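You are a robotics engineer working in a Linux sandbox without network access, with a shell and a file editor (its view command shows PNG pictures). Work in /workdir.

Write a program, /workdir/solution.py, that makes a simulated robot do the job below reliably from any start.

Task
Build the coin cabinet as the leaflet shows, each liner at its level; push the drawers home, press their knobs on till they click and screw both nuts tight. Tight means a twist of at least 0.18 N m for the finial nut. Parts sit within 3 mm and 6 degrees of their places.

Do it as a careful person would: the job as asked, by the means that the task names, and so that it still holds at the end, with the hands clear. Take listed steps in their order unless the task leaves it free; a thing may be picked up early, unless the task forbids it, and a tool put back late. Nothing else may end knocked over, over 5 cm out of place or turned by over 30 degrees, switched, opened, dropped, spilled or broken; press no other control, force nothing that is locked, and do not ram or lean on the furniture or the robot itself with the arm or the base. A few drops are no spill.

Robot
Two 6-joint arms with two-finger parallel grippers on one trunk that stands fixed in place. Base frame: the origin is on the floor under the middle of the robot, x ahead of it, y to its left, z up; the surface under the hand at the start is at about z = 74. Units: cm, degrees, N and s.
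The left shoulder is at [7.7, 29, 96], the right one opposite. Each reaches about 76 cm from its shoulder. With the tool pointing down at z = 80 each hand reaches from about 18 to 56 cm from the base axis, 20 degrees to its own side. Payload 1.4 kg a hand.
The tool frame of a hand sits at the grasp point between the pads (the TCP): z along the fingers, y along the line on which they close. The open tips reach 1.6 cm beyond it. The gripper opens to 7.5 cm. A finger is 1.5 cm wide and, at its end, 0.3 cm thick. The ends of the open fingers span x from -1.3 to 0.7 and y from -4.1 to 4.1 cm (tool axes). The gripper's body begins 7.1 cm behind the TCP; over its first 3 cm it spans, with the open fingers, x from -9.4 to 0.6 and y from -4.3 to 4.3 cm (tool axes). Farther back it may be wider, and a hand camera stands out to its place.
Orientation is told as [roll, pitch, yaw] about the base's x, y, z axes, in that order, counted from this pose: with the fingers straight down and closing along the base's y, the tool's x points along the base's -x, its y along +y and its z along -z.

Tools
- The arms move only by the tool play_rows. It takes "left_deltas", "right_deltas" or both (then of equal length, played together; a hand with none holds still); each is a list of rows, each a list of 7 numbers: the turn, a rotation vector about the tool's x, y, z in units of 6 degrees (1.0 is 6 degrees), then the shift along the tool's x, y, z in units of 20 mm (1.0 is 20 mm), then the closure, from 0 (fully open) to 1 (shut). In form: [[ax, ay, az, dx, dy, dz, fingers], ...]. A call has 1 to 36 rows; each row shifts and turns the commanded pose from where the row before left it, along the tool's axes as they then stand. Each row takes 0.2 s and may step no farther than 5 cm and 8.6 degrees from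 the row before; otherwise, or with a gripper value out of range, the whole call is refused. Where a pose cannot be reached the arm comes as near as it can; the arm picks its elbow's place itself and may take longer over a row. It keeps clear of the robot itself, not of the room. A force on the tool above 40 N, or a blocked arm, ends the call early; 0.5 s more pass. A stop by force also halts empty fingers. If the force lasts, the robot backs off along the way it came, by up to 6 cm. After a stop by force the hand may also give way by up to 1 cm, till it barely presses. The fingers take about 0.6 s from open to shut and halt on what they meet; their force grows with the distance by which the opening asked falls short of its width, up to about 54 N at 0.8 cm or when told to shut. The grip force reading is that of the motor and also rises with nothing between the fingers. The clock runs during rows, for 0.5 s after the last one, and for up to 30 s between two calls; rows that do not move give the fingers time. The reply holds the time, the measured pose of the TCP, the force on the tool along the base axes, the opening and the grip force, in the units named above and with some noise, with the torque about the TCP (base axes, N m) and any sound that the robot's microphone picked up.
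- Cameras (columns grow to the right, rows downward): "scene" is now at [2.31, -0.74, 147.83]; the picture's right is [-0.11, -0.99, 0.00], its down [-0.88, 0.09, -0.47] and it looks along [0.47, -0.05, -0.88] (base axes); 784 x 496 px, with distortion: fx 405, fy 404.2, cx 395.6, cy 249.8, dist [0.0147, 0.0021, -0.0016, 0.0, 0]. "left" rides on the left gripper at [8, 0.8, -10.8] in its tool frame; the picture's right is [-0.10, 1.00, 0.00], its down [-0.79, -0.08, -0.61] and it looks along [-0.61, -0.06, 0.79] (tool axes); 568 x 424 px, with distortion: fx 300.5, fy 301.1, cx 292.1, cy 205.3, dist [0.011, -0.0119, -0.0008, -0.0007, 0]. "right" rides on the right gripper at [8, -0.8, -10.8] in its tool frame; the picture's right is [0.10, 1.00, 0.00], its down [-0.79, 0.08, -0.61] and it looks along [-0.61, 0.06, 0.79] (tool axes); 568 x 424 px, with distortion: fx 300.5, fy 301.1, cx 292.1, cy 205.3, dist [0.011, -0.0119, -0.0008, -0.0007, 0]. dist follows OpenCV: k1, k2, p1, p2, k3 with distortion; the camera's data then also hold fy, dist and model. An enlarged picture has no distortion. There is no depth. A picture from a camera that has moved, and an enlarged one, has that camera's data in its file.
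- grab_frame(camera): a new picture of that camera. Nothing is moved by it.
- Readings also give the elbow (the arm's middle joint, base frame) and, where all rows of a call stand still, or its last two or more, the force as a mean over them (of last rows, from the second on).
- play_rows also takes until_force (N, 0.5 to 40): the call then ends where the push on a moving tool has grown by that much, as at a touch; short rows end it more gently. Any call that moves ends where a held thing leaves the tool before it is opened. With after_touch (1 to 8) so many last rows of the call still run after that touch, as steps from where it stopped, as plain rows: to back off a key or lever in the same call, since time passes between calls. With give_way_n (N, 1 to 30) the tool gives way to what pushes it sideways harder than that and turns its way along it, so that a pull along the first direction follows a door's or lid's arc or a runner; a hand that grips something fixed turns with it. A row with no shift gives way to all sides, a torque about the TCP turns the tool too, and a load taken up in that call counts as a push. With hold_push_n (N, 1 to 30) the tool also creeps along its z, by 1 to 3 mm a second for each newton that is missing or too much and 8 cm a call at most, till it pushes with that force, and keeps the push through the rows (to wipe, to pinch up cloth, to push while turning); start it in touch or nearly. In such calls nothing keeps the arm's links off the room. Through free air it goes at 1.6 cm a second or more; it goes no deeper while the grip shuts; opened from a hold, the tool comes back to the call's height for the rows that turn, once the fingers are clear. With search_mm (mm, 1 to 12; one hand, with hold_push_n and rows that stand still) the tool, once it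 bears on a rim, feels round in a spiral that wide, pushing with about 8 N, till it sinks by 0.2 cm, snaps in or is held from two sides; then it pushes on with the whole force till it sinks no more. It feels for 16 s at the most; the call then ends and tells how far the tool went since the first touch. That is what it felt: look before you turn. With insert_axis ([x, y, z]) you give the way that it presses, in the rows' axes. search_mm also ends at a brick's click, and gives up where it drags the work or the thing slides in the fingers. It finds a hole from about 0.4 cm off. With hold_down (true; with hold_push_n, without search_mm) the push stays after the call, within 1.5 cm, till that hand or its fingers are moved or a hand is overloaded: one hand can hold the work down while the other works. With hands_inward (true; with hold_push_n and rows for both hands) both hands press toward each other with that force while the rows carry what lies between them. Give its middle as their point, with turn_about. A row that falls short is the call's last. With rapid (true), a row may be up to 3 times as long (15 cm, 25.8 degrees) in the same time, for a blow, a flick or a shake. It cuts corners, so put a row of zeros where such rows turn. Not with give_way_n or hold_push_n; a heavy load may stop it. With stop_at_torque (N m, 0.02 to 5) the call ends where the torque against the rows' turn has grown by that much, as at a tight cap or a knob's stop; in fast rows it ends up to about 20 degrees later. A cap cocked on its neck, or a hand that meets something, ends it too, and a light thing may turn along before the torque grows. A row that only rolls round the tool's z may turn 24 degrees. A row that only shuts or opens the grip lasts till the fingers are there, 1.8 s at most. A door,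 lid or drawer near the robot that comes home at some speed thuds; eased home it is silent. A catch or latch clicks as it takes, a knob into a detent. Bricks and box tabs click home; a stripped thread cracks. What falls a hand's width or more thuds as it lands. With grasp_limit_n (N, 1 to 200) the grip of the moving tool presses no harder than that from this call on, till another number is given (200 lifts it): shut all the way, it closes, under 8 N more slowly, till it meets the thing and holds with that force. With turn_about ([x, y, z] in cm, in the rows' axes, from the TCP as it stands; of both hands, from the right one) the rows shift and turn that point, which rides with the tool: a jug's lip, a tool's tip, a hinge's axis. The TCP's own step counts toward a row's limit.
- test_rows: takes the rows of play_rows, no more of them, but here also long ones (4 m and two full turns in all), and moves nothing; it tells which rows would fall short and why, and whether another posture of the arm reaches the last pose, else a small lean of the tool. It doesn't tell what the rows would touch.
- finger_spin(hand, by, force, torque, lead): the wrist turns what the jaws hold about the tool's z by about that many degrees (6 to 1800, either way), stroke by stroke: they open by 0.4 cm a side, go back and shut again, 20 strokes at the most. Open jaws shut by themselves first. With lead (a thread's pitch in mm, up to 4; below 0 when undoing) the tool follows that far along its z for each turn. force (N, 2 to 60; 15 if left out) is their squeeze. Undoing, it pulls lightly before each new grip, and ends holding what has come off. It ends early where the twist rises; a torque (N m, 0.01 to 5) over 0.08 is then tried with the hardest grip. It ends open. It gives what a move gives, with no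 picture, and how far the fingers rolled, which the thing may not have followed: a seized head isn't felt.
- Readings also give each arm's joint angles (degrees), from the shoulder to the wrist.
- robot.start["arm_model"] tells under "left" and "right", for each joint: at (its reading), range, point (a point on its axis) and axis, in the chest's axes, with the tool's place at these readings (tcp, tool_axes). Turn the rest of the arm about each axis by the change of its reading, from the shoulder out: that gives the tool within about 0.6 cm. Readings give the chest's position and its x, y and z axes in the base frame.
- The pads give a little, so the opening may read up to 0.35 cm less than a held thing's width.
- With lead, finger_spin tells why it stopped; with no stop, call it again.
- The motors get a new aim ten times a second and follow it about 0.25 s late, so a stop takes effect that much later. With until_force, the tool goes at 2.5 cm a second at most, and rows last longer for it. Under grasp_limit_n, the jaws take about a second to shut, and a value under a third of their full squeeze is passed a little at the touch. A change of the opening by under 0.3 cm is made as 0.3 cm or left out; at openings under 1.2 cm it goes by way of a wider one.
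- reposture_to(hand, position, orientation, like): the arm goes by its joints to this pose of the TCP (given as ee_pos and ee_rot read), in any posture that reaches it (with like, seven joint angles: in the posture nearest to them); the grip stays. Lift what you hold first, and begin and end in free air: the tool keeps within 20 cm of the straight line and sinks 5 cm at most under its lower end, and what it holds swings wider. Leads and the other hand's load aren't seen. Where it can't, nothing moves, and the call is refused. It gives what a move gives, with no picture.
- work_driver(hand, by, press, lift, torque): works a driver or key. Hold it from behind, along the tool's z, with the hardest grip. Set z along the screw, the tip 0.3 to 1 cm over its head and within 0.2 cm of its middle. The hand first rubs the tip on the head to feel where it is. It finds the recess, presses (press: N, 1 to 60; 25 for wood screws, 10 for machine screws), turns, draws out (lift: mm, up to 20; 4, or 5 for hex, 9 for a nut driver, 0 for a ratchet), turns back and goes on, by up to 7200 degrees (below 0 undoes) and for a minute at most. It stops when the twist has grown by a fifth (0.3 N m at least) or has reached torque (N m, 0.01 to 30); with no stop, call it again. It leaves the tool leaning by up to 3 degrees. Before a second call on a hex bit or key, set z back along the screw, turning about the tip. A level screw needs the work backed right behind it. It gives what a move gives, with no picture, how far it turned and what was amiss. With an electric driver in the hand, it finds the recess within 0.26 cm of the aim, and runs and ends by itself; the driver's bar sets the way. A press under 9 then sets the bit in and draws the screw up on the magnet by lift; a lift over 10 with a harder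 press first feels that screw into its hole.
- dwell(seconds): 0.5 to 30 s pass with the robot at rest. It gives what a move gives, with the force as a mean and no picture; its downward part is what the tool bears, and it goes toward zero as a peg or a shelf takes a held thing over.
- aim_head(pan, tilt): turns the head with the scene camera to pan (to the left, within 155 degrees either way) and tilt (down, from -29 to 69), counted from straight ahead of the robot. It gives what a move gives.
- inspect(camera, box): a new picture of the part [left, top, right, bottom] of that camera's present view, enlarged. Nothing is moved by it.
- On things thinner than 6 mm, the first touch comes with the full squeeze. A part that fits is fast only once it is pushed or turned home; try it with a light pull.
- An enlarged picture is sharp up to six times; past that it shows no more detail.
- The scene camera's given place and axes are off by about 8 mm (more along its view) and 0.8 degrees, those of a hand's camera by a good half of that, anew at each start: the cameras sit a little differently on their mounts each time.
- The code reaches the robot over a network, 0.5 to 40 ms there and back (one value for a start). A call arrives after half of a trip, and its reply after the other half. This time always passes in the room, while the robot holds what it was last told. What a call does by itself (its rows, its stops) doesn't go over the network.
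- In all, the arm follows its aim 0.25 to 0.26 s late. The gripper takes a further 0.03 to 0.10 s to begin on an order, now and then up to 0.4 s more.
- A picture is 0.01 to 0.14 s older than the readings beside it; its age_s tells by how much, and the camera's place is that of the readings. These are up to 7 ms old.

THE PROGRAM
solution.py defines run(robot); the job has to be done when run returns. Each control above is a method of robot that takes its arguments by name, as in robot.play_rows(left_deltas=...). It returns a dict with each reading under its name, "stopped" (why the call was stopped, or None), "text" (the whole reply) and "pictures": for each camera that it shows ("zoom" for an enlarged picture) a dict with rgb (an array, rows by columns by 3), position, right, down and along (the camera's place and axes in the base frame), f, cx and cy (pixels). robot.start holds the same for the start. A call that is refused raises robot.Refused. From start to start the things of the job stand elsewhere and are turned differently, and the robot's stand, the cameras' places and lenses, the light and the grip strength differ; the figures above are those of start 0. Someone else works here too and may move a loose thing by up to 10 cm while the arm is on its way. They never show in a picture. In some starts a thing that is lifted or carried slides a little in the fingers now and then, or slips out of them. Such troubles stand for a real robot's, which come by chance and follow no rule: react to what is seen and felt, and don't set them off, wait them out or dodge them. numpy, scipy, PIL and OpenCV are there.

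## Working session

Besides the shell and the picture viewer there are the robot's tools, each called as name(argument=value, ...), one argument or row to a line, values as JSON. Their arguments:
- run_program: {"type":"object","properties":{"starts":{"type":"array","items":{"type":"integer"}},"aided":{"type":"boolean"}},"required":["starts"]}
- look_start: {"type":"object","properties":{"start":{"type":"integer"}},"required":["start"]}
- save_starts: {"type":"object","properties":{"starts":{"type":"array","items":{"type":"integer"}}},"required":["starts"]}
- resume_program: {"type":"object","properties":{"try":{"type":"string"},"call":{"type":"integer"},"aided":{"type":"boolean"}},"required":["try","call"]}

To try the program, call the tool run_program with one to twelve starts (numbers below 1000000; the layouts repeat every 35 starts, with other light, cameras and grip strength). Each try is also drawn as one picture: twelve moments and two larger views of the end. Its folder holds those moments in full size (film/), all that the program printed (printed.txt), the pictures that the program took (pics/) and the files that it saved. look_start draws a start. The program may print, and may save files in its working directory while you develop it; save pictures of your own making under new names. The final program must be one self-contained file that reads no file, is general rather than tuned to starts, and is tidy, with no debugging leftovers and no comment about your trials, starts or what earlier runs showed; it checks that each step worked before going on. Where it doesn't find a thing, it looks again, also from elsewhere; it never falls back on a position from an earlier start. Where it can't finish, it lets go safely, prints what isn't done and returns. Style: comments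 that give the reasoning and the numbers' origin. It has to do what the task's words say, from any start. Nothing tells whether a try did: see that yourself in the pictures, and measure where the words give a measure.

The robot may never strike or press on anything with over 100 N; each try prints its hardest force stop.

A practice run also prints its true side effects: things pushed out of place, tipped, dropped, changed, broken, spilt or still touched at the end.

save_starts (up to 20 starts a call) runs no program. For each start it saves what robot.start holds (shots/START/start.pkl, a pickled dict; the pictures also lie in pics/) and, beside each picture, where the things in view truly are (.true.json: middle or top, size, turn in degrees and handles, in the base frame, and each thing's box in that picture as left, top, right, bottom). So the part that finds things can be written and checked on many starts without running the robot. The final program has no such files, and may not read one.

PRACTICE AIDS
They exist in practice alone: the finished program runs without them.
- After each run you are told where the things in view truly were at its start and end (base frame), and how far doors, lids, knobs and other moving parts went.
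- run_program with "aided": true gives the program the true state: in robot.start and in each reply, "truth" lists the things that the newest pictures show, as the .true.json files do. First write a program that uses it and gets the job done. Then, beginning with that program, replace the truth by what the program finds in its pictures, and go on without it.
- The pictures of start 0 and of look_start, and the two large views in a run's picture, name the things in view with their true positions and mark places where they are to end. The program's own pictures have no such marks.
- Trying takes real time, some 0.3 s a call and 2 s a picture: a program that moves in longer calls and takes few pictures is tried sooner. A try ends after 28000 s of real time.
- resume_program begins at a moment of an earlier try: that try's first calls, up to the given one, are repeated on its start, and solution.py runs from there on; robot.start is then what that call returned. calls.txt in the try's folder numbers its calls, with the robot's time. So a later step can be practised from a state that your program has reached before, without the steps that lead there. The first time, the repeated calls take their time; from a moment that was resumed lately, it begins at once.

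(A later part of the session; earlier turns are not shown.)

View /workdir/v/a.jpg

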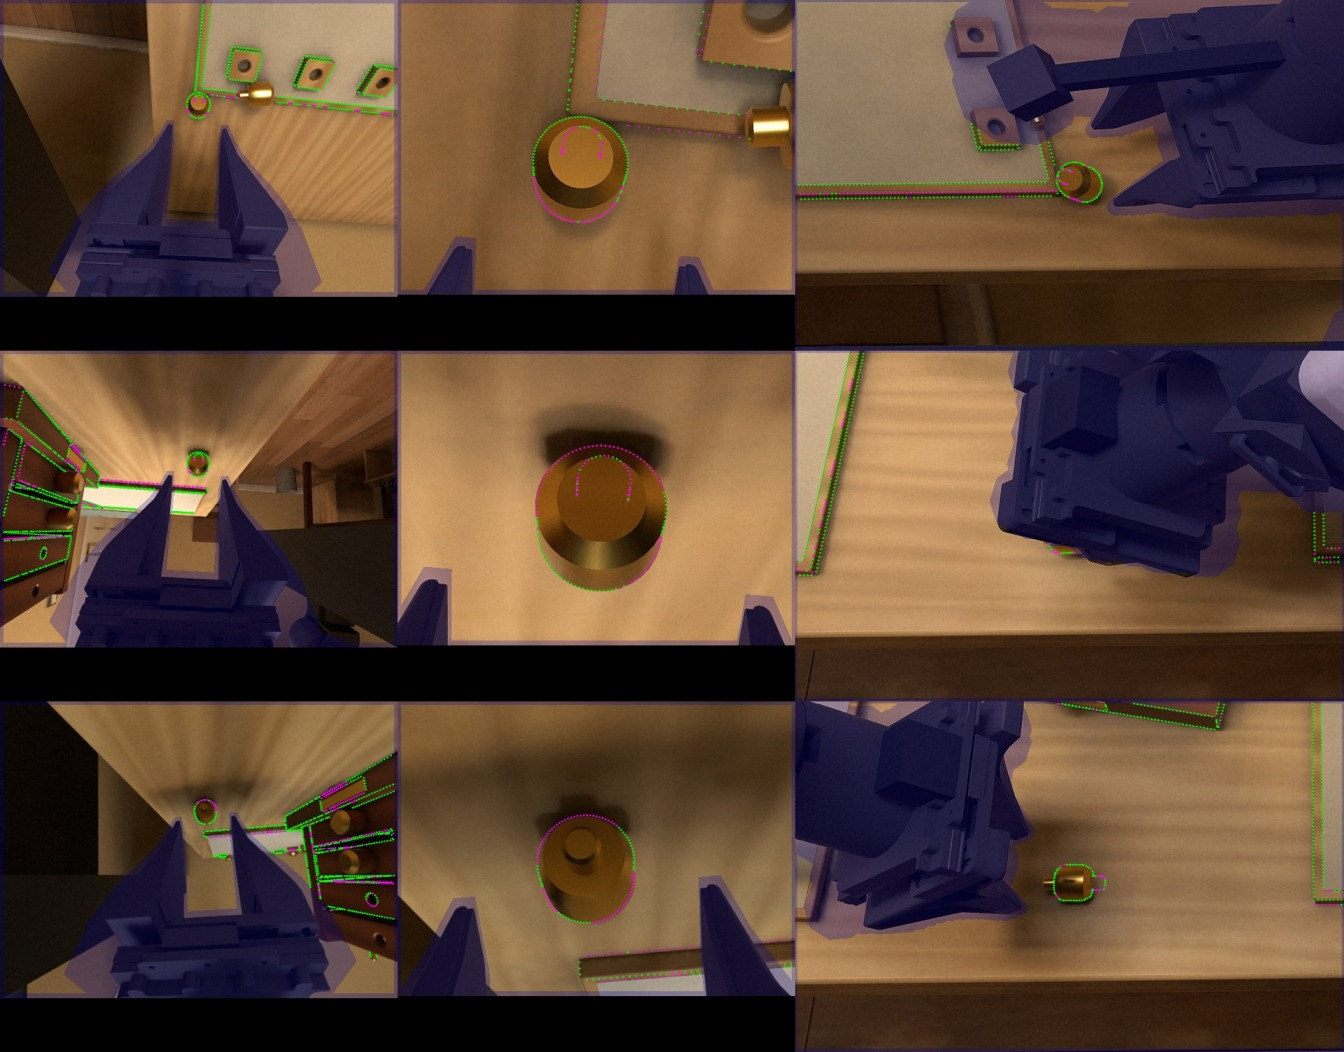

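```bash
cd /workdir; wc -l src/*; cat src/b_parts.py
```

```text
    13 src/0_head.py
    99 src/a_math.py
   223 src/b_parts.py
   299 src/c_vision.py
    64 src/d_kin.py
   184 src/e_find.py
   199 src/f_plan.py
   231 src/g_arm.py
   393 src/h_bench.py
   250 src/i_grips.py
   575 src/j_hands.py
   518 src/k_job.py
    21 src/y_run.py
  3069 total
# ---------------------------------------------------------------------------
# Shapes
# ---------------------------------------------------------------------------
EDGE_NOISE = 0.4    # pixels
SHAPE_ERROR = 0.025  # cm
PIXEL_CENTRE = -0.5


class Shape:
    """Boxes that hide and collide, and edges that a camera can see."""
    step = 0.2   # cm between the samples along an edge

    def __init__(self):
        self.lo, self.hi = np.zeros((0, 3)), np.zeros((0, 3))
        self.points, self.along = np.zeros((0, 3)), np.zeros((0, 3))
        self.rods = []

    def solid(self, xs, ys, zs):
        span = np.sort([xs, ys, zs], axis=1)
        self.lo, self.hi = np.vstack([self.lo, span[:, 0]]), np.vstack([self.hi, span[:, 1]])
        self.bounds = self.lo.min(0), self.hi.max(0)
        self.corners = corners(*self.bounds)

    def edge(self, a, b):
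        a, b = np.array(a, float), np.array(b, float)
        length = np.linalg.norm(b - a)
        n = int(round(length, 1) / self.step + 0.5) - 1
        if n > 0:
            self.points = np.vstack([self.points, np.linspace(a, b, n + 2)[1:-1]])
            self.along = np.vstack([self.along, np.tile((b - a) / length, (n, 1))])

    def frame(self, xs, ys, zs):
        """The edges of a box or, where one span is a single number, of a rectangle."""
        spans = [np.atleast_1d(s) for s in (xs, ys, zs)]
        for k in range(3):
            if len(spans[k]) == 2:
                for corner in itertools.product(*[s[:1] if i == k else s for i, s in enumerate(spans)]):
                    self.edge(corner, [spans[k][1] if i == k else c for i, c in enumerate(corner)])

    def block(self, xs, ys, zs):
        self.solid(xs, ys, zs)
        self.frame(xs, ys, zs)

    def ring(self, centre, radius, axis=2):
        u, v = np.eye(3)[(axis + 1) % 3], np.eye(3)[(axis + 2) % 3]
        a = np.linspace(0, 2 * np.pi, max(16, int(2 * np.pi * radius / self.step)), endpoint=False)[:, None]
        self.points = np.vstack([self.points, centre + radius * (np.cos(a) * u + np.sin(a) * v)])
        self.along = np.vstack([self.along, np.cos(a) * v - np.sin(a) * u])

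    def rod(self, a, b, radius):
        """A round bar; its two contours depend on where it is seen from."""
        a, b = np.array(a, float), np.array(b, float)
        n = max(3, int(round(np.linalg.norm(b - a), 1) / self.step))
        self.rods.append((np.linspace(a, b, n), unit(b - a), radius))

    def outline(self, eye):
        points, along = [self.points], [self.along]
        for line, axis, radius in self.rods:
            side = unit(np.cross(axis, eye - line[0]))
            points += [line + radius * side, line - radius * side]
            along += [np.tile(axis, (2 * len(line), 1))]
        return np.vstack(points), np.vstack(along)


class Turned(Shape):
    """A round part, from its profile of (z, radius) points; only its contour is trusted, as brass glints."""
    step = 0.06

    def __init__(self, profile, boxes):
        super().__init__()
        self.profile = np.array(profile, float)
        for radius, zs in boxes:
            self.solid(both(radius), both(radius), zs)

    def outline(self, eye):
        z, r = self.profile.T
        dz, dr = np.diff(z), np.diff(r)
        # A band of the profile faces the eye within this angle of the eye's bearing.
        limit = (r[:-1] * dz + dr * (eye[2] - z[:-1])) / np.maximum(math.hypot(*eye[:2]) * dz, 1e-9)
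        half = np.arccos(np.clip(limit, -1, 1))
        corners = np.array([(k, half[i]) for i in range(len(dz)) for k in (i, i + 1)])
        path = np.c_[z[corners[:, 0].astype(int)], r[corners[:, 0].astype(int)], corners[:, 1]]
        samples = []
        for a, b in zip(path, path[1:]):
            if a[2] == b[2] and a[2] in (0, np.pi):
                continue
            n = max(1, round(math.hypot(*(b - a)[:2], a[1] * (b[2] - a[2])) / self.step))
            samples += [(a + (b - a) * (i + 0.5) / n, b - a) for i in range(n) if np.abs(b - a).max() > 1e-6]
        if not samples:
            return self.points, self.along
        (height, radius, angle), (up, out, around) = np.array(samples).transpose(1, 2, 0)
        points, along = [], []
        for hand in (-1, 1):
            bearing = math.atan2(eye[1], eye[0]) + hand * angle
            radial = np.c_[np.cos(bearing), np.sin(bearing), 0 * bearing]
            points.append(radius[:, None] * radial + height[:, None] * EZ)
            along.append(out[:, None] * radial + (hand * around * radius)[:, None] * np.cross(EZ, radial) + up[:, None] * EZ)
        points, along = np.vstack(points), unit(np.vstack(along) + 1e-9)
        ray = points[:, None] + np.linspace(0.1, 3, 20)[:, None] * unit(eye - points)[:, None]
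        inside = np.hypot(ray[..., 0], ray[..., 1]) < np.interp(ray[..., 2], z, r, 0, 0) - 0.02
        shown = ~inside.any(1)
        return points[shown], along[shown]


def both(x):
    return -x, x


# The kit, measured in the cameras' pictures. Each part's frame lies under its middle, with x
# toward the cabinet's back and y to the left as it is built in; the plinth's frame is the cabinet's.
TABLE_Z, TRAY_HEIGHT, TOP_REST = 74.0, 0.8, 1.6
PLINTH_HEIGHT, ROD_Y, ROD_TIP = 1.68, 6.5, 15.9
SIDE_FOOT, SIDE_HEIGHT, RAIL_TOPS = 1.38, 12.0, (3.33, 6.14, 8.95)
TOP_FOOT, TOP_THICKNESS = SIDE_FOOT + SIDE_HEIGHT, 1.17
DRAWER_FRONT, DRAWER_LEVELS = -5.46, (PLINTH_HEIGHT,) + tuple(SIDE_FOOT + z for z in RAIL_TOPS)
DRAWER_LENGTH, DRAWER_WALL, LINER_SEAT = 9.57, 1.2, (4.94, 0, 0.36)
KNOB_HOLE, KNOB_LENGTH, PIN_LENGTH = 1.2, 1.8, 0.7
# A nut sits on the rod's tip this far above the top, and its thread takes it down by a millimetre a turn.
NUT_WIDTH, NUT_RUN, NUT_PITCH = 2.6, 0.65, 0.1
WELL_RADII = {'green': 0.95, 'red': 1.01, 'blue': 1.12, 'orange': 1.28}


def plinth_shape():
    s = Shape()
    s.block(both(6.6), both(8.5), (0, PLINTH_HEIGHT))
    s.frame(-6.68, both(2.22), (0.27, 1.45))
    for k in both(1):
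        s.frame(both(5.59), (k * 5.76, k * 7.3), PLINTH_HEIGHT)
        s.rod((0, k * ROD_Y, PLINTH_HEIGHT + 0.3), (0, k * ROD_Y, ROD_TIP - 0.4), 0.24)
        s.solid(both(0.16), (k * ROD_Y - 0.16, k * ROD_Y + 0.16), (PLINTH_HEIGHT, ROD_TIP))
    return s


def side_shape(inward):
    s = Shape()
    s.block(both(5.5), both(0.66), (0, SIDE_HEIGHT))
    s.ring((0, 0, SIDE_HEIGHT), 0.35)
    proud = (inward * 0.66, inward * 1.22)
    for z in RAIL_TOPS:
        s.block((-5.42, 4.12), proud, (z - 0.3, z))
    for strip in ((4.12, 4.5), (5.12, 5.49)):
        s.block(strip, proud, (0.53, SIDE_HEIGHT - 0.53))
    return s


def back_shape():
    s = Shape()
    s.block(both(0.25), both(5.75), (0, 11.5))
    return s


def drawer_shape():
    """Its frame lies under the middle of the front face."""
    s = Shape()
    s.block((0, 0.79), both(5.74), (0, 2.3))
    s.ring((0, 0, KNOB_HOLE), 0.46, 0)
    s.frame((0.79, 9.57), both(5.73), (0, 1.2))
    s.frame((0.79, 9.09), both(5.22), (0.36, 1.2))
    s.solid((0.79, 9.57), both(5.73), (0, 0.36))
    s.solid((9.09, 9.57), both(5.73), (0, 1.2))
    for k in both(1):
        s.solid((0.79, 9.57), (k * 5.22, k * 5.73), (0, 1.2))
    return s


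def liner_shape(well):
    s = Shape()
    s.block(both(4.05), both(5.1), (0, 0.55))
    s.block(both(0.21), both(1.35), (0.55, 1.8))
    for x, y in itertools.product(both(2.2), (-3.3, 0, 3.3)):
        s.ring((x, y, 0.55), well)
    return s


def top_shape():
    s = Shape()
    s.block(both(6.1), both(8.0), (0, TOP_THICKNESS))
    s.block((-2.76, 1.1), both(2.96), (TOP_THICKNESS, 2.4))
    s.frame((4.48, 5.08), both(4.54), TOP_THICKNESS)
    for y in both(ROD_Y):
        s.ring((0, y, TOP_THICKNESS), 0.35)
    return s


def board_shape():
    s = Shape()
    s.block(both(0.3), both(4.5), (0, 4.0))
    s.frame(-0.31, both(3.65), (1.69, 3.6))
    return s


def tray_shape(half_width, holders):
    s = Shape()
    s.block(both(17.24), both(half_width), (0, TRAY_HEIGHT))
    s.frame(both(16.77), both(half_width - 0.47), TRAY_HEIGHT)
    for xs, ys, height in holders:
        s.block(xs, ys, (TRAY_HEIGHT, TRAY_HEIGHT + height))
    return s


def slab(xs, ys, zs):
    s = Shape()
    s.solid(xs, ys, zs)
    return s


KNOB_HOLDERS = [(-14.0 + 5.2 * i, -13.22) for i in range(4)]
SHAPES = {
    'plinth': plinth_shape(), 'left side': side_shape(-1), 'right side': side_shape(1), 'back': back_shape(),
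    'drawer': drawer_shape(), 'top': top_shape(), 'board': board_shape(),
    **{colour: liner_shape(well) for colour, well in WELL_RADII.items()},
    # A knob's frame lies where its pin leaves it, with z away from the pin.
    'knob': Turned([(-0.7, 0), (-0.7, 0.29), (-0.63, 0.35), (0, 0.35), (0, 0.7), (0.4, 0.9), (1.5, 0.9), (1.8, 0.6), (1.8, 0)],
                   [(0.3, (-0.7, 0)), (0.8, (0, 1.8))]),
    'nut': Turned([(0, 0), (0, 1.3), (1.6, 1.3), (1.6, 1.24), (1.95, 1.02), (2.25, 0.58), (2.42, 0)],
                  [(1.15, (0, 1.8)), (0.7, (1.8, 2.4))]),
    'left tray': tray_shape(15.5, [((8.55, 11.45), (2.85, 15.15), 0.3), ((8.55, 11.45), (-15.15, -2.85), 0.3),
                                   ((14.38, 16.02), both(6.49), 2.3)]),
    'right tray': tray_shape(15.97, [((14.3, 16.2), (-14.73, -4.35), 1.1)]
                             + [((x - 1.02, x + 1.02), (y - 1.02, y + 1.02), 0.68) for x, y in KNOB_HOLDERS]),
}
# The top lies on battens.
SHAPES['right tray'].solid((4.9, 16.7), (-0.6, 15.0), (TRAY_HEIGHT, TOP_REST - 0.05))
```

```bash
cd /workdir; cat src/j_hands.py | head -420
```

```text
# ---------------------------------------------------------------------------
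# Handling: taking a part, carrying it, feeding it into its seat and letting go
# ---------------------------------------------------------------------------
PARK = np.array([10.0, -30, 95, 80, 0, 0])     # the hand is high, close in and out of the head's view
NUDGED = spread((0.15, 0.15, 0.005), (0.03, 0.03, 0.7))      # the doubt in a thing that may have been touched
# The pads fix a held part's place across the fingers; it may slide and swivel between them.
IN_HAND, SLID = spread((0.25, 0.08, 0.25), (0.7, 2.5, 0.7)), spread((0.9, 0.1, 0.9), (1, 10, 1))


def across_sight(doubt, sight):
    """The doubt with little left of it along a level line of sight, where only the apparent size of a thing would tell."""
    sight = np.r_[unit(sight), 0, 0, 0]
    keep = np.eye(6) - np.clip(1 - 2 * abs(sight[2]), 0, 0.8) * np.outer(sight, sight)
    return keep @ doubt @ keep


class Seat:
    """Where a part goes, and how.

    where() gives its pose from what was last seen of the hosts, a dict of their doubts. It comes in
    against out, a direction in that pose's frame, and meets something that has to fit at each
    of the gates (cm from home). It is let go at one of the shorts (cm from home), after it has
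    been lowered by sink. Until just before the first gate it keeps aside by a vector.
    """

    def __init__(self, where, hosts=None, gates=(), out=EZ, shorts=(0,), air=1.0, sink=0.0, aside=(0, 0, 0)):
        self.where, self.hosts, self.gates, self.out, self.shorts = where, hosts or {}, gates, out, shorts
        self.first, self.sink, self.aside = max(gates, default=0), sink, np.array(aside)
        self.hover = max(self.first, 0.3) + air

    def pose(self, depth, twin):
        return self.where() @ pose(depth * self.out + np.interp(depth - self.first, (0.45, 1.1), (0, 1)) * self.aside) @ twin

    def depth(self, part):
        return at(inv(self.where()), part.world[:3, 3]) @ self.out

    def outward(self):
        return self.where()[:3, :3] @ self.out

    def stops(self, kind):
        return [Stop(self.pose(short, S), self.outward() * (self.hover - short), 0.15 * short, S, short)
                for S in twins(kind) for short in self.shorts]

    def rest(self, depth, twin=np.eye(4)):
        """The pose in which a part that is let go at this depth comes to rest."""
        return shifted(self.pose(depth, twin), -self.sink * EZ)

    def off(self, part, short=0):
        """How far the worst corner of the part lies from its place; for a round part, the worst end."""
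        points = part.shape.corners * ((0, 0, 1) if isinstance(part.shape, Turned) else 1)
        places = [at(self.rest(short, S), points) for S in twins(part.kind)]
        return np.linalg.norm(places - at(part.world, points), axis=2).max(1).min()

    def takes(self, part):
        """Whether the part was seen in its place. If so, its height and tilt are the seat's from now on."""
        depth = np.clip(self.depth(part), 0, max(self.shorts) and max(self.shorts) + 0.5)
        if self.off(part, depth) > (0.6 if self.gates else 1.5):
            return False
        T = min((self.rest(depth, S) for S in twins(part.kind)), key=lambda T: apart(T, part.world)[1])
        part.move_to(nudged(T, gap(part.world, T) * (1, 1, 0, 0, 0, 1)))
        return True


class Hands(Bench):
    def __init__(self, robot):
        super().__init__(robot)
        self.grips = grip_table()

    def clicked(self):
        """Whether a knob has been heard to snap in during the present step."""
        return 'snap' in self.link.heard

    def travel(self, arm, goal, must=True):
        """Go to the posture through free air. Returns whether there was a way."""
        cargo = upright = None
        if arm.held:
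            cargo = np.vstack([skin(p, arm.tool.T) for p in self.parts if arm.tool in p.lineage()])
            upright = arm.held.T[:3, 2] if arm.held.kind == 'drawer' else None
        way = arm.route(goal, self.obstacles(arm.tool), arm.opening, cargo, upright)
        if way is None and must:
            raise Trouble(f'the {arm.name} arm has no free way')
        if way is None:
            return False
        arm.follow(way[1:], 12 if arm.held else 18)
        log('travel', arm.name, len(way) - 1, 'legs to', arm.tool.T[:3, 3], goal.round(), 'lag', arm.aim - arm.q)  #DBG
        return True

    def park(self, arm):
        goal = PARK * (arm.side, 1, 1, 1, 1, 1)
        if np.abs(arm.q - goal).max() > 4:
            self.travel(arm, goal)

    def get_bearings(self, arm, tray):
        """The readings are some degrees off; views of the tray from well above it show by how much."""
        for yaws, lean in (((0, 20, 40), 10), ((-50, -35, -20, 50, 70), -10)):
            q, slack = arm.backward(np.array([pose((min(tray.T[0, 3] - 6, 38), np.clip(tray.T[1, 3], -34, 34), 97),
                                                   rot(EZ, arm.side * yaw) @ rot(EY, 180 + lean)) for yaw in yaws]))
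            self.travel(arm, q[(np.minimum(slack, 5) - 0.01 * np.arange(len(q)) - 5 * arm.unlucky(q)).argmax()])
            if not self.look([arm], {}):
                raise Trouble(f'the {arm.name} hand does not recognise its tray')
        log('errors', arm.errors[:6] * (1, 1, 1, 57, 57, 57), arm.errors[6:])  #DBG

    def best_opening(self, arm, part, T, grip):
        """The opening that leaves the fingers most room as they come to the pose T or leave it."""
        q, width = arm.reach([drawn_back(T, d) for d in spaced(0, grip.back, 1)]), grip.width
        bodies = self.obstacles(part) if isinstance(part.shape, Turned) else self.obstacles()
        spares = np.minimum([SPARE, 0.55, 0.7, 0.9], (FULL_OPENING - width) / 2)
        room = [min(arm.room(q, bodies, width + 2 * s, wary=False).min(), s) + 0.1 * s for s in spares]
        return width + 2 * spares[np.argmax(room)]

    def see_loose(self, arm, part):
        """Measure a part that lies before the hand."""
        around = at(part.world, corners(part.shape.bounds[0] - 1, part.shape.bounds[1] + 1))
        aslant = part.kind in WELL_RADII and part.world[2, 2] < math.cos(math.radians(2))
        doubt = resting(0.3, 2.5, 0.4 if aslant else 0.06)
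        if not (isinstance(part.shape, Turned) and part.parent is None):
            seen = self.look([arm], {part: doubt}, around, around if isinstance(part.shape, Turned) else None)
            part.doubted = not seen
        # Half of a small round outline finds some edge in any attitude, so a fit that is less than good has to beat the others.
        elif not (seen := self.look([arm], {part: across_sight(doubt, part.middle - arm.camera.world[:3, 3])}, around, around, 0.78)):
            point, R = part.middle, part.T[:3, :3]
            self.measure([arm], {})
            if not self.spot(part, [part.T, *self.attitudes(part.kind, *point[:2])], None, (0.4, 8), 0.58):
                self.false_leads.append(point)
            elif part.T[:3, 2] @ R[:, 2] > math.cos(math.radians(15)):
                part.T, seen = pose(part.T[:3, 3], shortest_turn(R[:, 2], part.T[:3, 2]) @ R), True
        if not seen:
            raise Trouble(f'the {part.name} is not where or as it was')

    def close_on(self, arm, part, grip, hold, force=200):
        """Bring the fingers round the part, by sight, and shut them. hold() is the hand's pose for that."""
        def short(distance):
            return drawn_back(hold(), distance)

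        opening = self.best_opening(arm, part, hold(), grip)
        arm.open_to(opening)
        self.travel(arm, arm.reach(short(grip.back)))
        for _ in range(3):
            self.see_loose(arm, part)
            far = arm.miss(short(grip.back), TIPS) > 0.8
            arm.settle(short(grip.back), within=0.2, tries=2)
            if not far:
                break
        # A knob that is nudged rolls far, so the room is judged again from close by.
        if part.kind == 'knob' and arm.room(arm.reach([short(1), hold()]), self.obstacles(part), grip.width + 2 * SPARE,
                                            wary=False).min() < grip.least_room - 0.1:
            raise Trouble(f'there is no room for that grip on the {part.name}')
        if abs(opening - (better := self.best_opening(arm, part, hold(), grip))) > 0.3:
            arm.open_to(better)
        arm.slide(short(0.4))
        arm.settle(hold(), within=0.1, tries=4)
        log(' at grip, miss', gap(arm.tool.T, hold()) * (1, 1, 1, 57, 57, 57), 'opening %.2f' % opening)  #DBG
        self.pinch(arm, part, grip, force)

    def pinch(self, arm, part, grip, force):
        opening = arm.opening
        arm.open_to(0, grasp_limit_n=force)
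        log(' closed', arm.opening)  #DBG
        if not max(grip.width - (0.4 if force == 200 else 1), grip.width / 3) < arm.opening < grip.width + 0.3:
            arm.open_to(opening)
            arm.slide(drawn_back(arm.tool.T, grip.back))
            raise Trouble(f'the fingers missed the {part.name}')

    def take(self, part, move):
        arm, grip, stop = move.arm, move.grip, move.start
        part.T = part.T @ stop.twin
        log('TAKE', part.name, arm.name, 'score %.1f' % move.score, 'tcp', grip.T[:3, 3], 'z', grip.T[:3, 2], 'x', grip.T[:3, 0], 'to', move.end and (move.end.T[:3, 3], round(yaw_of(move.end.T))))  #DBG
        self.park(arm.other)
        self.close_on(arm, part, grip, lambda: part.world @ grip.T)
        part.attach(arm.tool)
        arm.held, arm.grip, part.way_out = part, grip, None
        # The pads have squared the part up; only its place along them and its swivel stay as they were.
        off = part.T @ grip.T
        part.T = pose(off[:3, 3] * (1, 0, 1), rot(EY, math.degrees(rotvec(off)[1]))) @ inv(grip.T)
        arm.slide(shifted(arm.tool.T, stop.out + 0.3 * EZ), 4)
        self.check_grip(arm)

    def play_both(self, aims):
        """Run both arms through as many aims. Returns why they were stopped, if they were."""
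        for i in range(0, len(aims[0]), 36):
            rows = {arm.name + '_deltas': arm.rows(own[i:i + 36]) for arm, own in zip(self.arms, aims)}
            if stopped := self.left.heed(self.link.call('play_rows', **rows)):
                self.right.aim = self.right.q
                return stopped
        return None

    def carry_plinth(self, goal, height):
        """Lift the plinth by both rods, since it would swing round one, and set it down at the goal.

        The hands hold the rods at the height and keep their bearing; the rods roll between the pads.
        """
        plinth, lift = self.plinth, 3.5 * EZ
        midway = nudged(plinth.T, gap(goal, plinth.T) / 2)
        holds = []
        for arm in self.arms:
            rod = (0, arm.side * math.copysign(ROD_Y, midway[1, 1]), height)
            # The hands come from their own sides, so that the arms keep apart when the rods stand in a row.
            grips = [Grip(pose(R=rot(EZ, -arm.side * heading) @ rot(EY, 90 + dip)), 0.5, max(0, 60 - heading) / 15, 3.3)
                     for heading in range(20, 81, 10) for dip in (15, 30, 45)]
            stops = [Stop(pose(at(T, rod)), lift) for T in (plinth.T, midway, goal)]
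            grip = best_grip([arm], stops, grips, self.obstacles(plinth))[1]
            holds.append(lambda T, rod=rod, grip=grip: pose(at(T, rod)) @ grip.T)
            self.close_on(arm, plinth, grip, lambda: holds[-1](plinth.T))
        lags = np.zeros((2, 3))
        for way in ([plinth.T, shifted(plinth.T, lift), shifted(goal, lift)], [shifted(goal, lift), shifted(goal, -0.5 * EZ)]):
            way = [T for A, B in zip(way, way[1:]) for T in line(A, B, 0.9)]
            stopped = self.play_both([arm.reach([shifted(hold(T), lag * min(1, (i + 1) / 3)) for i, T in enumerate(way)])
                                      for arm, hold, lag in zip(self.arms, holds, lags)])
            if stopped:
                break
            # The load pulls the hands off their aims; that is made up for on the way down.
            lags[:, :2] = np.mean([(hold(way[-1]) - arm.tool.T)[:2, 3] for arm, hold in zip(self.arms, holds)], 0)
        log(' carried', *[gap(a.tool.T, h(goal)) * (1, 1, 1, 57, 57, 57) for a, h in zip(self.arms, holds)], [a.opening for a in self.arms])  #DBG
        # Where the hands have got to tells where the plinth is, also if they were stopped on the way.
        left, right = (arm.tool.T[:3, 3] for arm in self.arms)
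        along = (left - right) * np.sign(midway[1, 1])
        plinth.T = flat_pose(*(left + right)[:2] / 2, TABLE_Z, math.degrees(math.atan2(-along[0], along[1])))
        for arm in self.arms:
            if stopped:
                arm.slide(shifted(arm.tool.T, (TABLE_Z + height - arm.tool.T[2, 3]) * EZ), 3)
            arm.relax()
        for arm in self.arms:
            arm.open_to(3)
            arm.slide(drawn_back(arm.tool.T, 4))
        if not self.look(self.arms, {plinth: 9 * NUDGED}, at(plinth.T, plinth.shape.corners)):
            raise Trouble('the plinth is not seen where it was set down')

    def check_grip(self, arm):
        if not arm.holds():
            part, arm.held = arm.held, None
            part.attach(None)
            part.found = False
            raise Trouble(f'the {part.name} has slipped out of the {arm.name} hand')

    def spots(self, part, barred=()):
        """Free, level places between and on the trays where the part can wait, clear of the barred bodies."""
        frame, stops, lo, hi = self.between, [], *part.shape.bounds
        # A flat part may jut a little over the table's edge; a round one keeps away from it.
        edge = TABLE_FRONT + (2.5 if isinstance(part.shape, Turned) else -2)
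        for x, y in itertools.product((-18, *range(-16, 17, 4)), range(-56, 41, 4)):
            point = at(frame, (x, y, 0))
            level = self.level_at(point)
            for yaw, tilt in itertools.product(range(0, 360, 30), {'knob': [90], 'nut': [0, 90, 122]}.get(part.kind, [0])):
                T = tilted(part.kind, *point[:2], level, yaw, tilt) if tilt else \
                    flat_pose(*point[:2], level, yaw) @ pose(-(lo + hi) / 2 * (1, 1, 0))
                outline = at(T, corners(lo - 0.7, hi + 0.7))
                if all(self.level_at(c) == level for c in outline[::2]) and at(inv(frame), outline)[:, 0].min() > edge:
                    stops.append(Stop(T, 1.5 * EZ, 0.01 * abs(y) + tilt / 200 * (part.kind == 'nut'), np.eye(4)))
        balls = skin(part, part.world)
        others = [b for b in self.obstacles(part) if b not in (self.fixtures['table'], *self.trays.values())]
        centres = placed(balls, np.array([s.T for s in stops]))
        room = clearance(centres, balls[:, 3], others + self.holders + list(barred))
        # Open places are tried first, since the hand needs far more room than the part.
        for stop, space in zip(stops, clearance(centres.mean(1, keepdims=True), np.zeros(1), others, 12.0)):
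            stop.cost += 0.05 * (12 - space)
        return [s for s, r in zip(stops, room) if r > 1.0]

    def set_aside(self, part, spots):
        move = self.plan(part, spots, list) if spots else None
        if move is None:
            raise Trouble(f'there is no place to set the {part.name} aside')
        self.take(part, move)
        self.set_down(move.arm, move.end)

    def best_stop(self, arm, stops):
        """The stop that the arm serves best with the grip that it has, or None."""
        grip = Grip(inv(arm.held.T), arm.grip.width, 0, arm.grip.back, arm.grip.firm)
        score = ease(arm, stops, [grip], self.obstacles(arm.tool))[:, 0]
        return stops[score.argmax()] if np.isfinite(score.max()) else None

    def plan(self, part, ends, spots):
        return best_move(self.arms, self.grips[part.kind], pick_stops(part), ends, self.obstacles(part), spots)

    def set_down(self, arm, spot):
        self.put(arm, Seat(lambda: spot.T, out=spot.T[2, :3]), Stop(spot.T, spot.out, twin=spot.twin, short=0), None)

    def fetch(self, part, seat):
        """Get the part into a hand that can take it to the seat. Returns that arm and its stop there."""
        for _ in range(4):
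            arm, spot = next((a for a in self.arms if a.held is part), None), None
            ends = seat.stops(part.kind)
            if arm is None:
                move = self.plan(part, ends, lambda: self.spots(part))
                if move is None and isinstance(part.shape, Turned):
                    # One that has tumbled may need more carries to get the right way up.
                    move = self.plan(part, self.spots(part), list)
                if move is None and part.kind == 'knob':
                    stop = pick_stops(part)[0]
                    move = Move(*best_grip(self.arms, [stop], squeezes(), self.obstacles(part)), stop, None, 0)
                if move is None:
                    raise Trouble(f'no hand can bring the {part.name} to its place')
                self.take(part, move)
                arm, spot = move.arm, None if move.end in ends else move.end
            if spot is None:
                end = self.best_stop(arm, seat.stops(part.kind))
                if end is not None:
                    return arm, end
                spot = self.best_stop(arm, self.spots(part))
                if spot is None:
                    raise Trouble(f'there is no place to change the grip on the {part.name}')
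            self.set_down(arm, spot)
        raise Trouble(f'no grip on the {part.name} suits its place')

    def watch(self, arm, point, subjects=(), postures=(), distances=(7, 11, 16), outward=EZ):
        """Bring the free hand's camera to where it sees the point from another side than the head does.

        The subjects should show round the point, from its outward side, and the other arm needs room at each of its postures.
        """
        turns = [rot(EZ, azimuth) @ rot(EY, 90 + dip) @ rot(EZ, roll)
                 for azimuth in range(-120, 121, 15) for dip in (10, 30, 50, 70) for roll in range(0, 360, 45)]
        # These places in the tool's frame show in the free half of the picture, well beyond the fingertips.
        T = np.array([pose(point, R) @ pose((0.45 * (d - 7), 0, -d)) for R in turns for d in distances])
        q, slack = arm.backward(T)
        eyes = at_many(T, arm.camera.T[:3, 3])
        sine = np.linalg.norm(np.cross(unit(point - eyes), unit(point - self.head.T[:3, 3])), axis=1)
        score = sine - 0.02 * np.linalg.norm(point - eyes, axis=1) - 0.0005 * np.abs(q - arm.q).sum(1) - 0.5 * arm.unlucky(q)
        score -= 0.8 * np.clip(0.3 - unit(eyes - point) @ outward, 0, 1)
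        order = [k for k in np.argsort(-score) if slack[k] > 8 and sine[k] > 0.5][:400]
        worker, here = arm.other, arm.other.q
        for worker.q in [*postures, here]:
            worker.tool.T = worker.forward(worker.q)[1]
            order = [k for k, room in zip(order, arm.room(q[order], self.obstacles(), FULL_OPENING)) if room > 1.25] if order else []
        centres, radii = worker.balls()
        marks = [at(s.world, s.shape.outline(at(inv(s.world), self.head.T[:3, 3]))[0]) for s in subjects]
        marks = [m[np.argsort(np.linalg.norm(m - point, axis=1))[:300:6]] for m in marks]

        def shown(eye, points):
            rays = unit(points - eye)
            along = np.clip((centres - eye) @ rays.T, 0, np.linalg.norm(points - eye, axis=1))
            cut = (np.linalg.norm(eye + along[..., None] * rays - centres[:, None], axis=2) < radii[:, None]).any(0)
            return np.mean(~cut & ~hidden(points, eye, self.things()))

        order = sorted(order[:90], key=lambda k: -score[k] - 0.4 * sum(math.log(shown(eyes[k], m) + 0.02) for m in marks))
        arm.open_to(FULL_OPENING)
        for k in order[:3]:
            log(' watch', arm.name, 'from', eyes[k] - point, 'sine %.2f' % sine[k], [round(shown(eyes[k], m), 2) for m in marks])  #DBG
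            if self.travel(arm, q[k], must=False):
                return True
        return False

    def nose(self, part, seat, twin):
        """The corners of the end that goes in first, in the part's frame."""
        return part.shape.corners[np.argsort(part.shape.corners @ (twin[:3, :3].T @ seat.out))[:4]]

    def see_held(self, arms, seat, points, shaken=False):
        """Measure the held part against its hosts, with a close look at these points of it. Returns whether it was seen.

        Hosts that have been shaken may lie well off their places.
        """
        self.check_grip(arms[0])
        part, wide = arms[0].held, {host: 12 * doubt for host, doubt in seat.hosts.items()}
        around = at(part.world, corners(points.min(0) - 2, points.max(0) + 2))
        hosts, before, pivot = wide if shaken else seat.hosts, part.T, np.array([-0.4, 0, 0.8])
        if self.look(arms, {**hosts, part: IN_HAND}, around, around if isinstance(part.shape, Turned) else None):
            # A knob that is seen clear of the pads has been taken for something behind it.
            if part.kind != 'knob' or at(part.T, [(0, 0, 0.4), (0, 0, 1.5)])[:, 2].min() < FINGERTIP:
                return True
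            part.T = before
            return self.measure(arms, {**hosts, part: IN_HAND / 25}, 0.3)
        # The part may have swivelled about the middle of the pads.
        for angle in (0, 20, -20, 40, -40):
            part.T = pose(pivot, rot(EY, angle)) @ pose(-pivot) @ before
            if self.measure(arms, {**wide, part: SLID}, 0.62 if angle else 0.5):
                return True
        part.T = before
        return False

    def line_up(self, arms, seat, twin, within):
        """Hold the part just clear of its seat and square to it, by sight."""
        arm, part = arms[0], arms[0].held
        for _ in range(4):
            # A part can be set down by feel alone.
            if not self.see_held(arms, seat, self.nose(part, seat, twin)) and seat.gates:
                raise Trouble(f'the {part.name} or its place is not seen')
            goal, points = seat.pose(seat.hover, twin) @ inv(part.T), at(part.T, self.nose(part, seat, twin))
            miss = arm.miss(goal, points)
            log('  line up: miss %.2f' % miss, gap(part.world, seat.pose(seat.hover, twin)) * (1, 1, 1, 57, 57, 57))  #DBG
            arm.settle(goal, points, within, 3)
            if miss < 3 * within:
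                break

    def astray(self, arm, seat, twin):
        """How far the held part's nose lies beside its way in, at the worst corner."""
        part = arm.held
        return arm.miss(seat.pose(seat.depth(part), twin) @ inv(part.T), at(part.T, self.nose(part, seat, twin)))

    def step(self, arm, seat, twin, stride, steer):
        """Move the held part in by the stride and take out the share steer of its sideways error."""
        part = arm.held
        now = seat.depth(part)
        here, *ahead = arm.reach([seat.pose(d, twin) @ inv(part.T) for d in spaced(now, now - stride, 1)])
        arm.play(arm.paced(arm.aim + ahead - here + steer * (here - arm.q), 4))
        log('   step %.2f -> %.2f astray %.2f' % (stride, seat.depth(part), self.astray(arm, seat, twin)), gap(inv(seat.where()) @ part.world, inv(seat.where()) @ seat.pose(seat.depth(part), twin)) * (1, 1, 1, 57, 57, 57), 'lag', (arm.aim - arm.q).round(1), 'F', arm.force)  #DBG
        self.check_grip(arm)
        return now - seat.depth(part)

    def feed(self, arm, seat, twin, depth, stride, steer, patience):
        """Move the held part in to the depth. Returns False if something stops it.

        patience is by how many cm the part may fall behind its steps; 0.1 cm is 2 to 3 N downward.
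        Sideways the arm is softer, and both the steps and the patience grow with that.
        """
        owed, scale = 0.0, np.clip(arm.softness(seat.outward(), arm.tool.T[:3, 3]) / 0.1, 1, 3)
        while (left := seat.depth(arm.held) - depth) > 0.04:
            asked = min(stride * math.sqrt(scale), left + 0.02 + owed)
            owed = max(0, owed + asked - self.step(arm, seat, twin, asked, steer))
            if owed > patience * scale:
                return False
            # A long part that has caught with one corner swivels in the fingers and pushes the hand aside.
            if 1 < seat.depth(arm.held) < seat.first and self.astray(arm, seat, twin) > 0.75:
                raise Trouble(f'the {arm.held.name} has caught')
        return True

    def wiggle(self, arm, seat, twin, radius):
        """Rub the part round on what stops it, in three widening turns, until it sinks in."""
        part = arm.held
        now = seat.depth(part)
        nose = at(part.world, self.nose(part, seat, twin).mean(0))
        push = arm.lead(-2.5 * seat.outward(), nose)
        # The arm is stiff upward, so a level seat gets half the radius that way.
```

```bash
cd /workdir; sed -n 420,575p src/j_hands.py
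```

```text
        # The arm is stiff upward, so a level seat gets half the radius that way.
        sideways = seat.where()[:3, 1]
        across = np.cross(seat.outward(), sideways) * (1, 1, 0.5)
        for shares in np.linspace(0, 1, 36).reshape(3, 12):
            poses = []
            for share in shares:
                angle, r = 6 * np.pi * share, radius * (0.4 + 0.6 * share)
                T = seat.where() @ pose(now * seat.out, rot(seat.out, 3 * r * math.sin(1.6 * angle))) @ twin @ inv(part.T)
                poses.append(shifted(T, r * (math.cos(angle) * across + math.sin(angle) * sideways)))
            # While the joints keep moving, their friction cancels out: the spiral needs no lead but the push.
            arm.play(arm.reach(poses) + push)
            log('   wiggle %.2f: %.2f' % (radius, seat.depth(part)), gap(inv(seat.where()) @ part.world, inv(seat.where()) @ seat.pose(seat.depth(part), twin)) * (1, 1, 1, 57, 57, 57), 'lag', (arm.aim - arm.q).round(1), 'F', arm.force)  #DBG
            if now - seat.depth(part) > 0.15:
                break
        arm.play(arm.paced([arm.reach(seat.pose(seat.depth(part), twin) @ inv(part.T)) + push], 4))

    def pass_gate(self, arm, seat, twin, gate, steer):
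        """Ease the part through a place where it has to fit. Returns whether it went through."""
        beyond = max(gate - 0.6, gate / 2)
        for radius in (0.6, 0.9, 1.2, None):
            if self.feed(arm, seat, twin, beyond, 0.17, steer, 0.3 if radius == 0.6 else 0.4) or self.clicked():
                return True
            if radius:
                self.wiggle(arm, seat, twin, radius)
        return False

    def feed_in(self, arm, seat, stop):
        """Take the part from its hover through the gates and home. Returns whether it got there."""
        part, twin, first = arm.held, stop.twin, seat.first
        # The joints take up their play on the way down; the last errors go just above the first gate.
        self.feed(arm, seat, twin, first + 0.3, 0.25, 0.7, 1.2)
        for _ in range(5 * bool(seat.gates)):
            if self.astray(arm, seat, twin) > 0.08 and seat.depth(part) > first + 0.05:
                self.step(arm, seat, twin, 0.02, 0.7)
        for gate in seat.gates:
            if gate < first and not self.feed(arm, seat, twin, gate + 0.25, 0.8, 0.2, 0.7):
                return False
            if not self.pass_gate(arm, seat, twin, gate, 0.3 if gate == first else 0):
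                return False
        self.feed(arm, seat, twin, stop.short + 0.3, 0.8, 0.3 * bool(seat.sink), 0.7)
        # A part that goes all the way is fed on until it bears on its seat; sideways that would shove the host along.
        self.feed(arm, seat, twin, stop.short or (-0.6 if seat.outward()[2] > 0.5 else -0.15), 0.17, 0, 0.25)
        if seat.depth(part) > stop.short + 0.3:
            return False
        if seat.sink:
            rest = seat.rest(seat.depth(part))
            self.feed(arm, Seat(lambda: rest), twin, 0, 0.25, 0, 0.6)
        return True

    def let_go(self, arm, host):
        part = arm.held
        arm.relax()
        part.attach(host)
        arm.held = None
        arm.open_to(self.best_opening(arm, part, arm.tool.T, arm.grip))
        arm.slide(drawn_back(arm.tool.T, arm.grip.back + 0.3))

    def looks_home(self, arms, seat, stop):
        """A host that slid away under the push would have felt the same as a part that went in."""
        part = arms[0].held
        self.see_held(arms, seat, part.shape.corners)
        log('  fed in: off %.2f' % seat.off(part, stop.short))  #DBG
        return seat.off(part, stop.short) < 0.55

    def put(self, arm, seat, stop, host, finish=None):
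        """Carry the held part to its seat, feed it in and let go. finish() fastens it or checks on it before that."""
        part, twin, arms = arm.held, stop.twin, [arm]
        log('PUT', part.name, arm.name, seat.where()[:3, 3], stop.short)  #DBG
        self.travel(arm, arm.reach(seat.pose(seat.hover + 0.4, twin) @ inv(part.T)))
        if seat.gates:
            way = [seat.pose(d, twin) @ inv(part.T) for d in spaced(seat.hover, stop.short, 5)]
            mouth = at(seat.pose(seat.gates[0], twin), self.nose(part, seat, twin).mean(0))
            postures = list(arm.reach(way + [drawn_back(way[-1], arm.grip.back)]))
            if self.watch(arm.other, mouth, [part, *seat.hosts], postures, outward=seat.outward()):
                arms.append(arm.other)
        for _ in range(4):
            self.line_up(arms, seat, twin, 0.12 if seat.gates else 0.3)
            # After a stop by force the part is drawn out as after any other failure, if it is still held.
            with contextlib.suppress(Trouble):
                if self.feed_in(arm, seat, stop) and (finish is None or finish(arms, seat, stop)):
                    break
            self.check_grip(arm)
            if self.clicked():
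                break
            arm.relax()
            arm.slide(shifted(arm.tool.T, seat.outward() * (seat.hover + 0.5 - seat.depth(part))), 4)
            seen = self.see_held(arms, seat, part.shape.corners, shaken=True)
            log('  drawn out', seen, seat.depth(part))  #DBG
            # A pin that has stuck in its hole draws the drawer along; the fingertips will press it on.
            if seen and part.kind == 'knob' and seat.depth(part) < 0.8 * PIN_LENGTH:
                break
        else:
            raise Trouble(f'the {part.name} does not go in')
        self.let_go(arm, host)
        around = at(part.world, part.shape.corners)
        seen = (self.look(arms, {**seat.hosts, part: spread(0.15, 1)}, around, around if isinstance(part.shape, Turned) else None)
                or self.measure(arms, {**{host: 9 * doubt for host, doubt in seat.hosts.items()}, part: spread(0.3, 2)}))
        log(' placed', part.name, seen, 'off %.2f' % seat.off(part, stop.short), gap(inv(seat.where()) @ part.world, inv(seat.where()) @ seat.pose(stop.short, twin)) * (1, 1, 1, 57, 57, 57))  #DBG
        if not (seen and seat.takes(part)):
            raise Trouble(f'the {part.name} is not seen in its place')

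    def find_in_seat(self, part, seat, host):
        """Look for a part that was let go or lost near its seat. Returns whether it is home there.

        One that has stuck on its way in counts as loose again.
        """
        arm = min(self.arms, key=lambda a: np.linalg.norm(a.base - seat.where()[:3, 3]))
        part.found, part.parent = True, host
        part.move_to(seat.rest(0))
        arms = [arm] * self.watch(arm, part.middle, [part], outward=seat.outward())
        around = at(part.world, part.shape.corners)
        self.look(arms, seat.hosts or {self.plinth: NUDGED}, around, around if isinstance(part.shape, Turned) else None)
        doubt = spread(0.15 + 0.4 * np.abs(host.world[:3, :3].T @ seat.outward()), 2)
        for depth in spaced(0, seat.first, 1.2):
            part.move_to(seat.rest(depth))
            if self.measure(arms, {**seat.hosts, part: doubt}, SEEN):
                if seat.takes(part):
                    return True
                part.way_out = seat.outward() * (seat.hover - seat.depth(part))
                part.attach(None)
                return False
        part.attach(None)
        part.found = False
        return False

    def push(self, body, point, seat, beyond, doubt, finish=None):
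        """Push the body into its seat, and try to by beyond, with the fingertips at this point of its front.

        finish() may press on from there.
        """
        def see():
            if not self.look([arm], {**seat.hosts, body: doubt}, at(body.world, body.shape.corners)):
                raise Trouble(f'the {body.name} is not seen')

        # The room is judged with the body at home and the fingers a little short of it.
        now, way_out = body.world, seat.outward() * (seat.depth(body) + 1)
        body.move_to(seat.where())
        try:
            arm, grip = best_grip(self.arms, [Stop(seat.pose(0.4, pose(point)), way_out)], pokes(), self.obstacles())
        finally:
            body.move_to(now)
        poke = pose(point) @ grip.T
        self.park(arm.other)
        arm.open_to(0, grasp_limit_n=20)
        self.travel(arm, arm.reach(seat.pose(seat.depth(body) + 1.3, poke)))
        see()
        arm.settle(seat.pose(seat.depth(body) + 0.6, poke), within=0.2, tries=2)
        arm.slide(seat.pose(0.3, poke), 3)
        arm.settle(seat.pose(-beyond, poke), within=0.08, tries=4)
        log(' pushed', gap(arm.tool.T, seat.pose(0, poke)) * (1, 1, 1, 57, 57, 57), arm.force)  #DBG
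        if finish:
            finish(arm)
        arm.relax()
        arm.slide(seat.pose(2.5, poke))
        body.move_to(seat.where())
        see()
```

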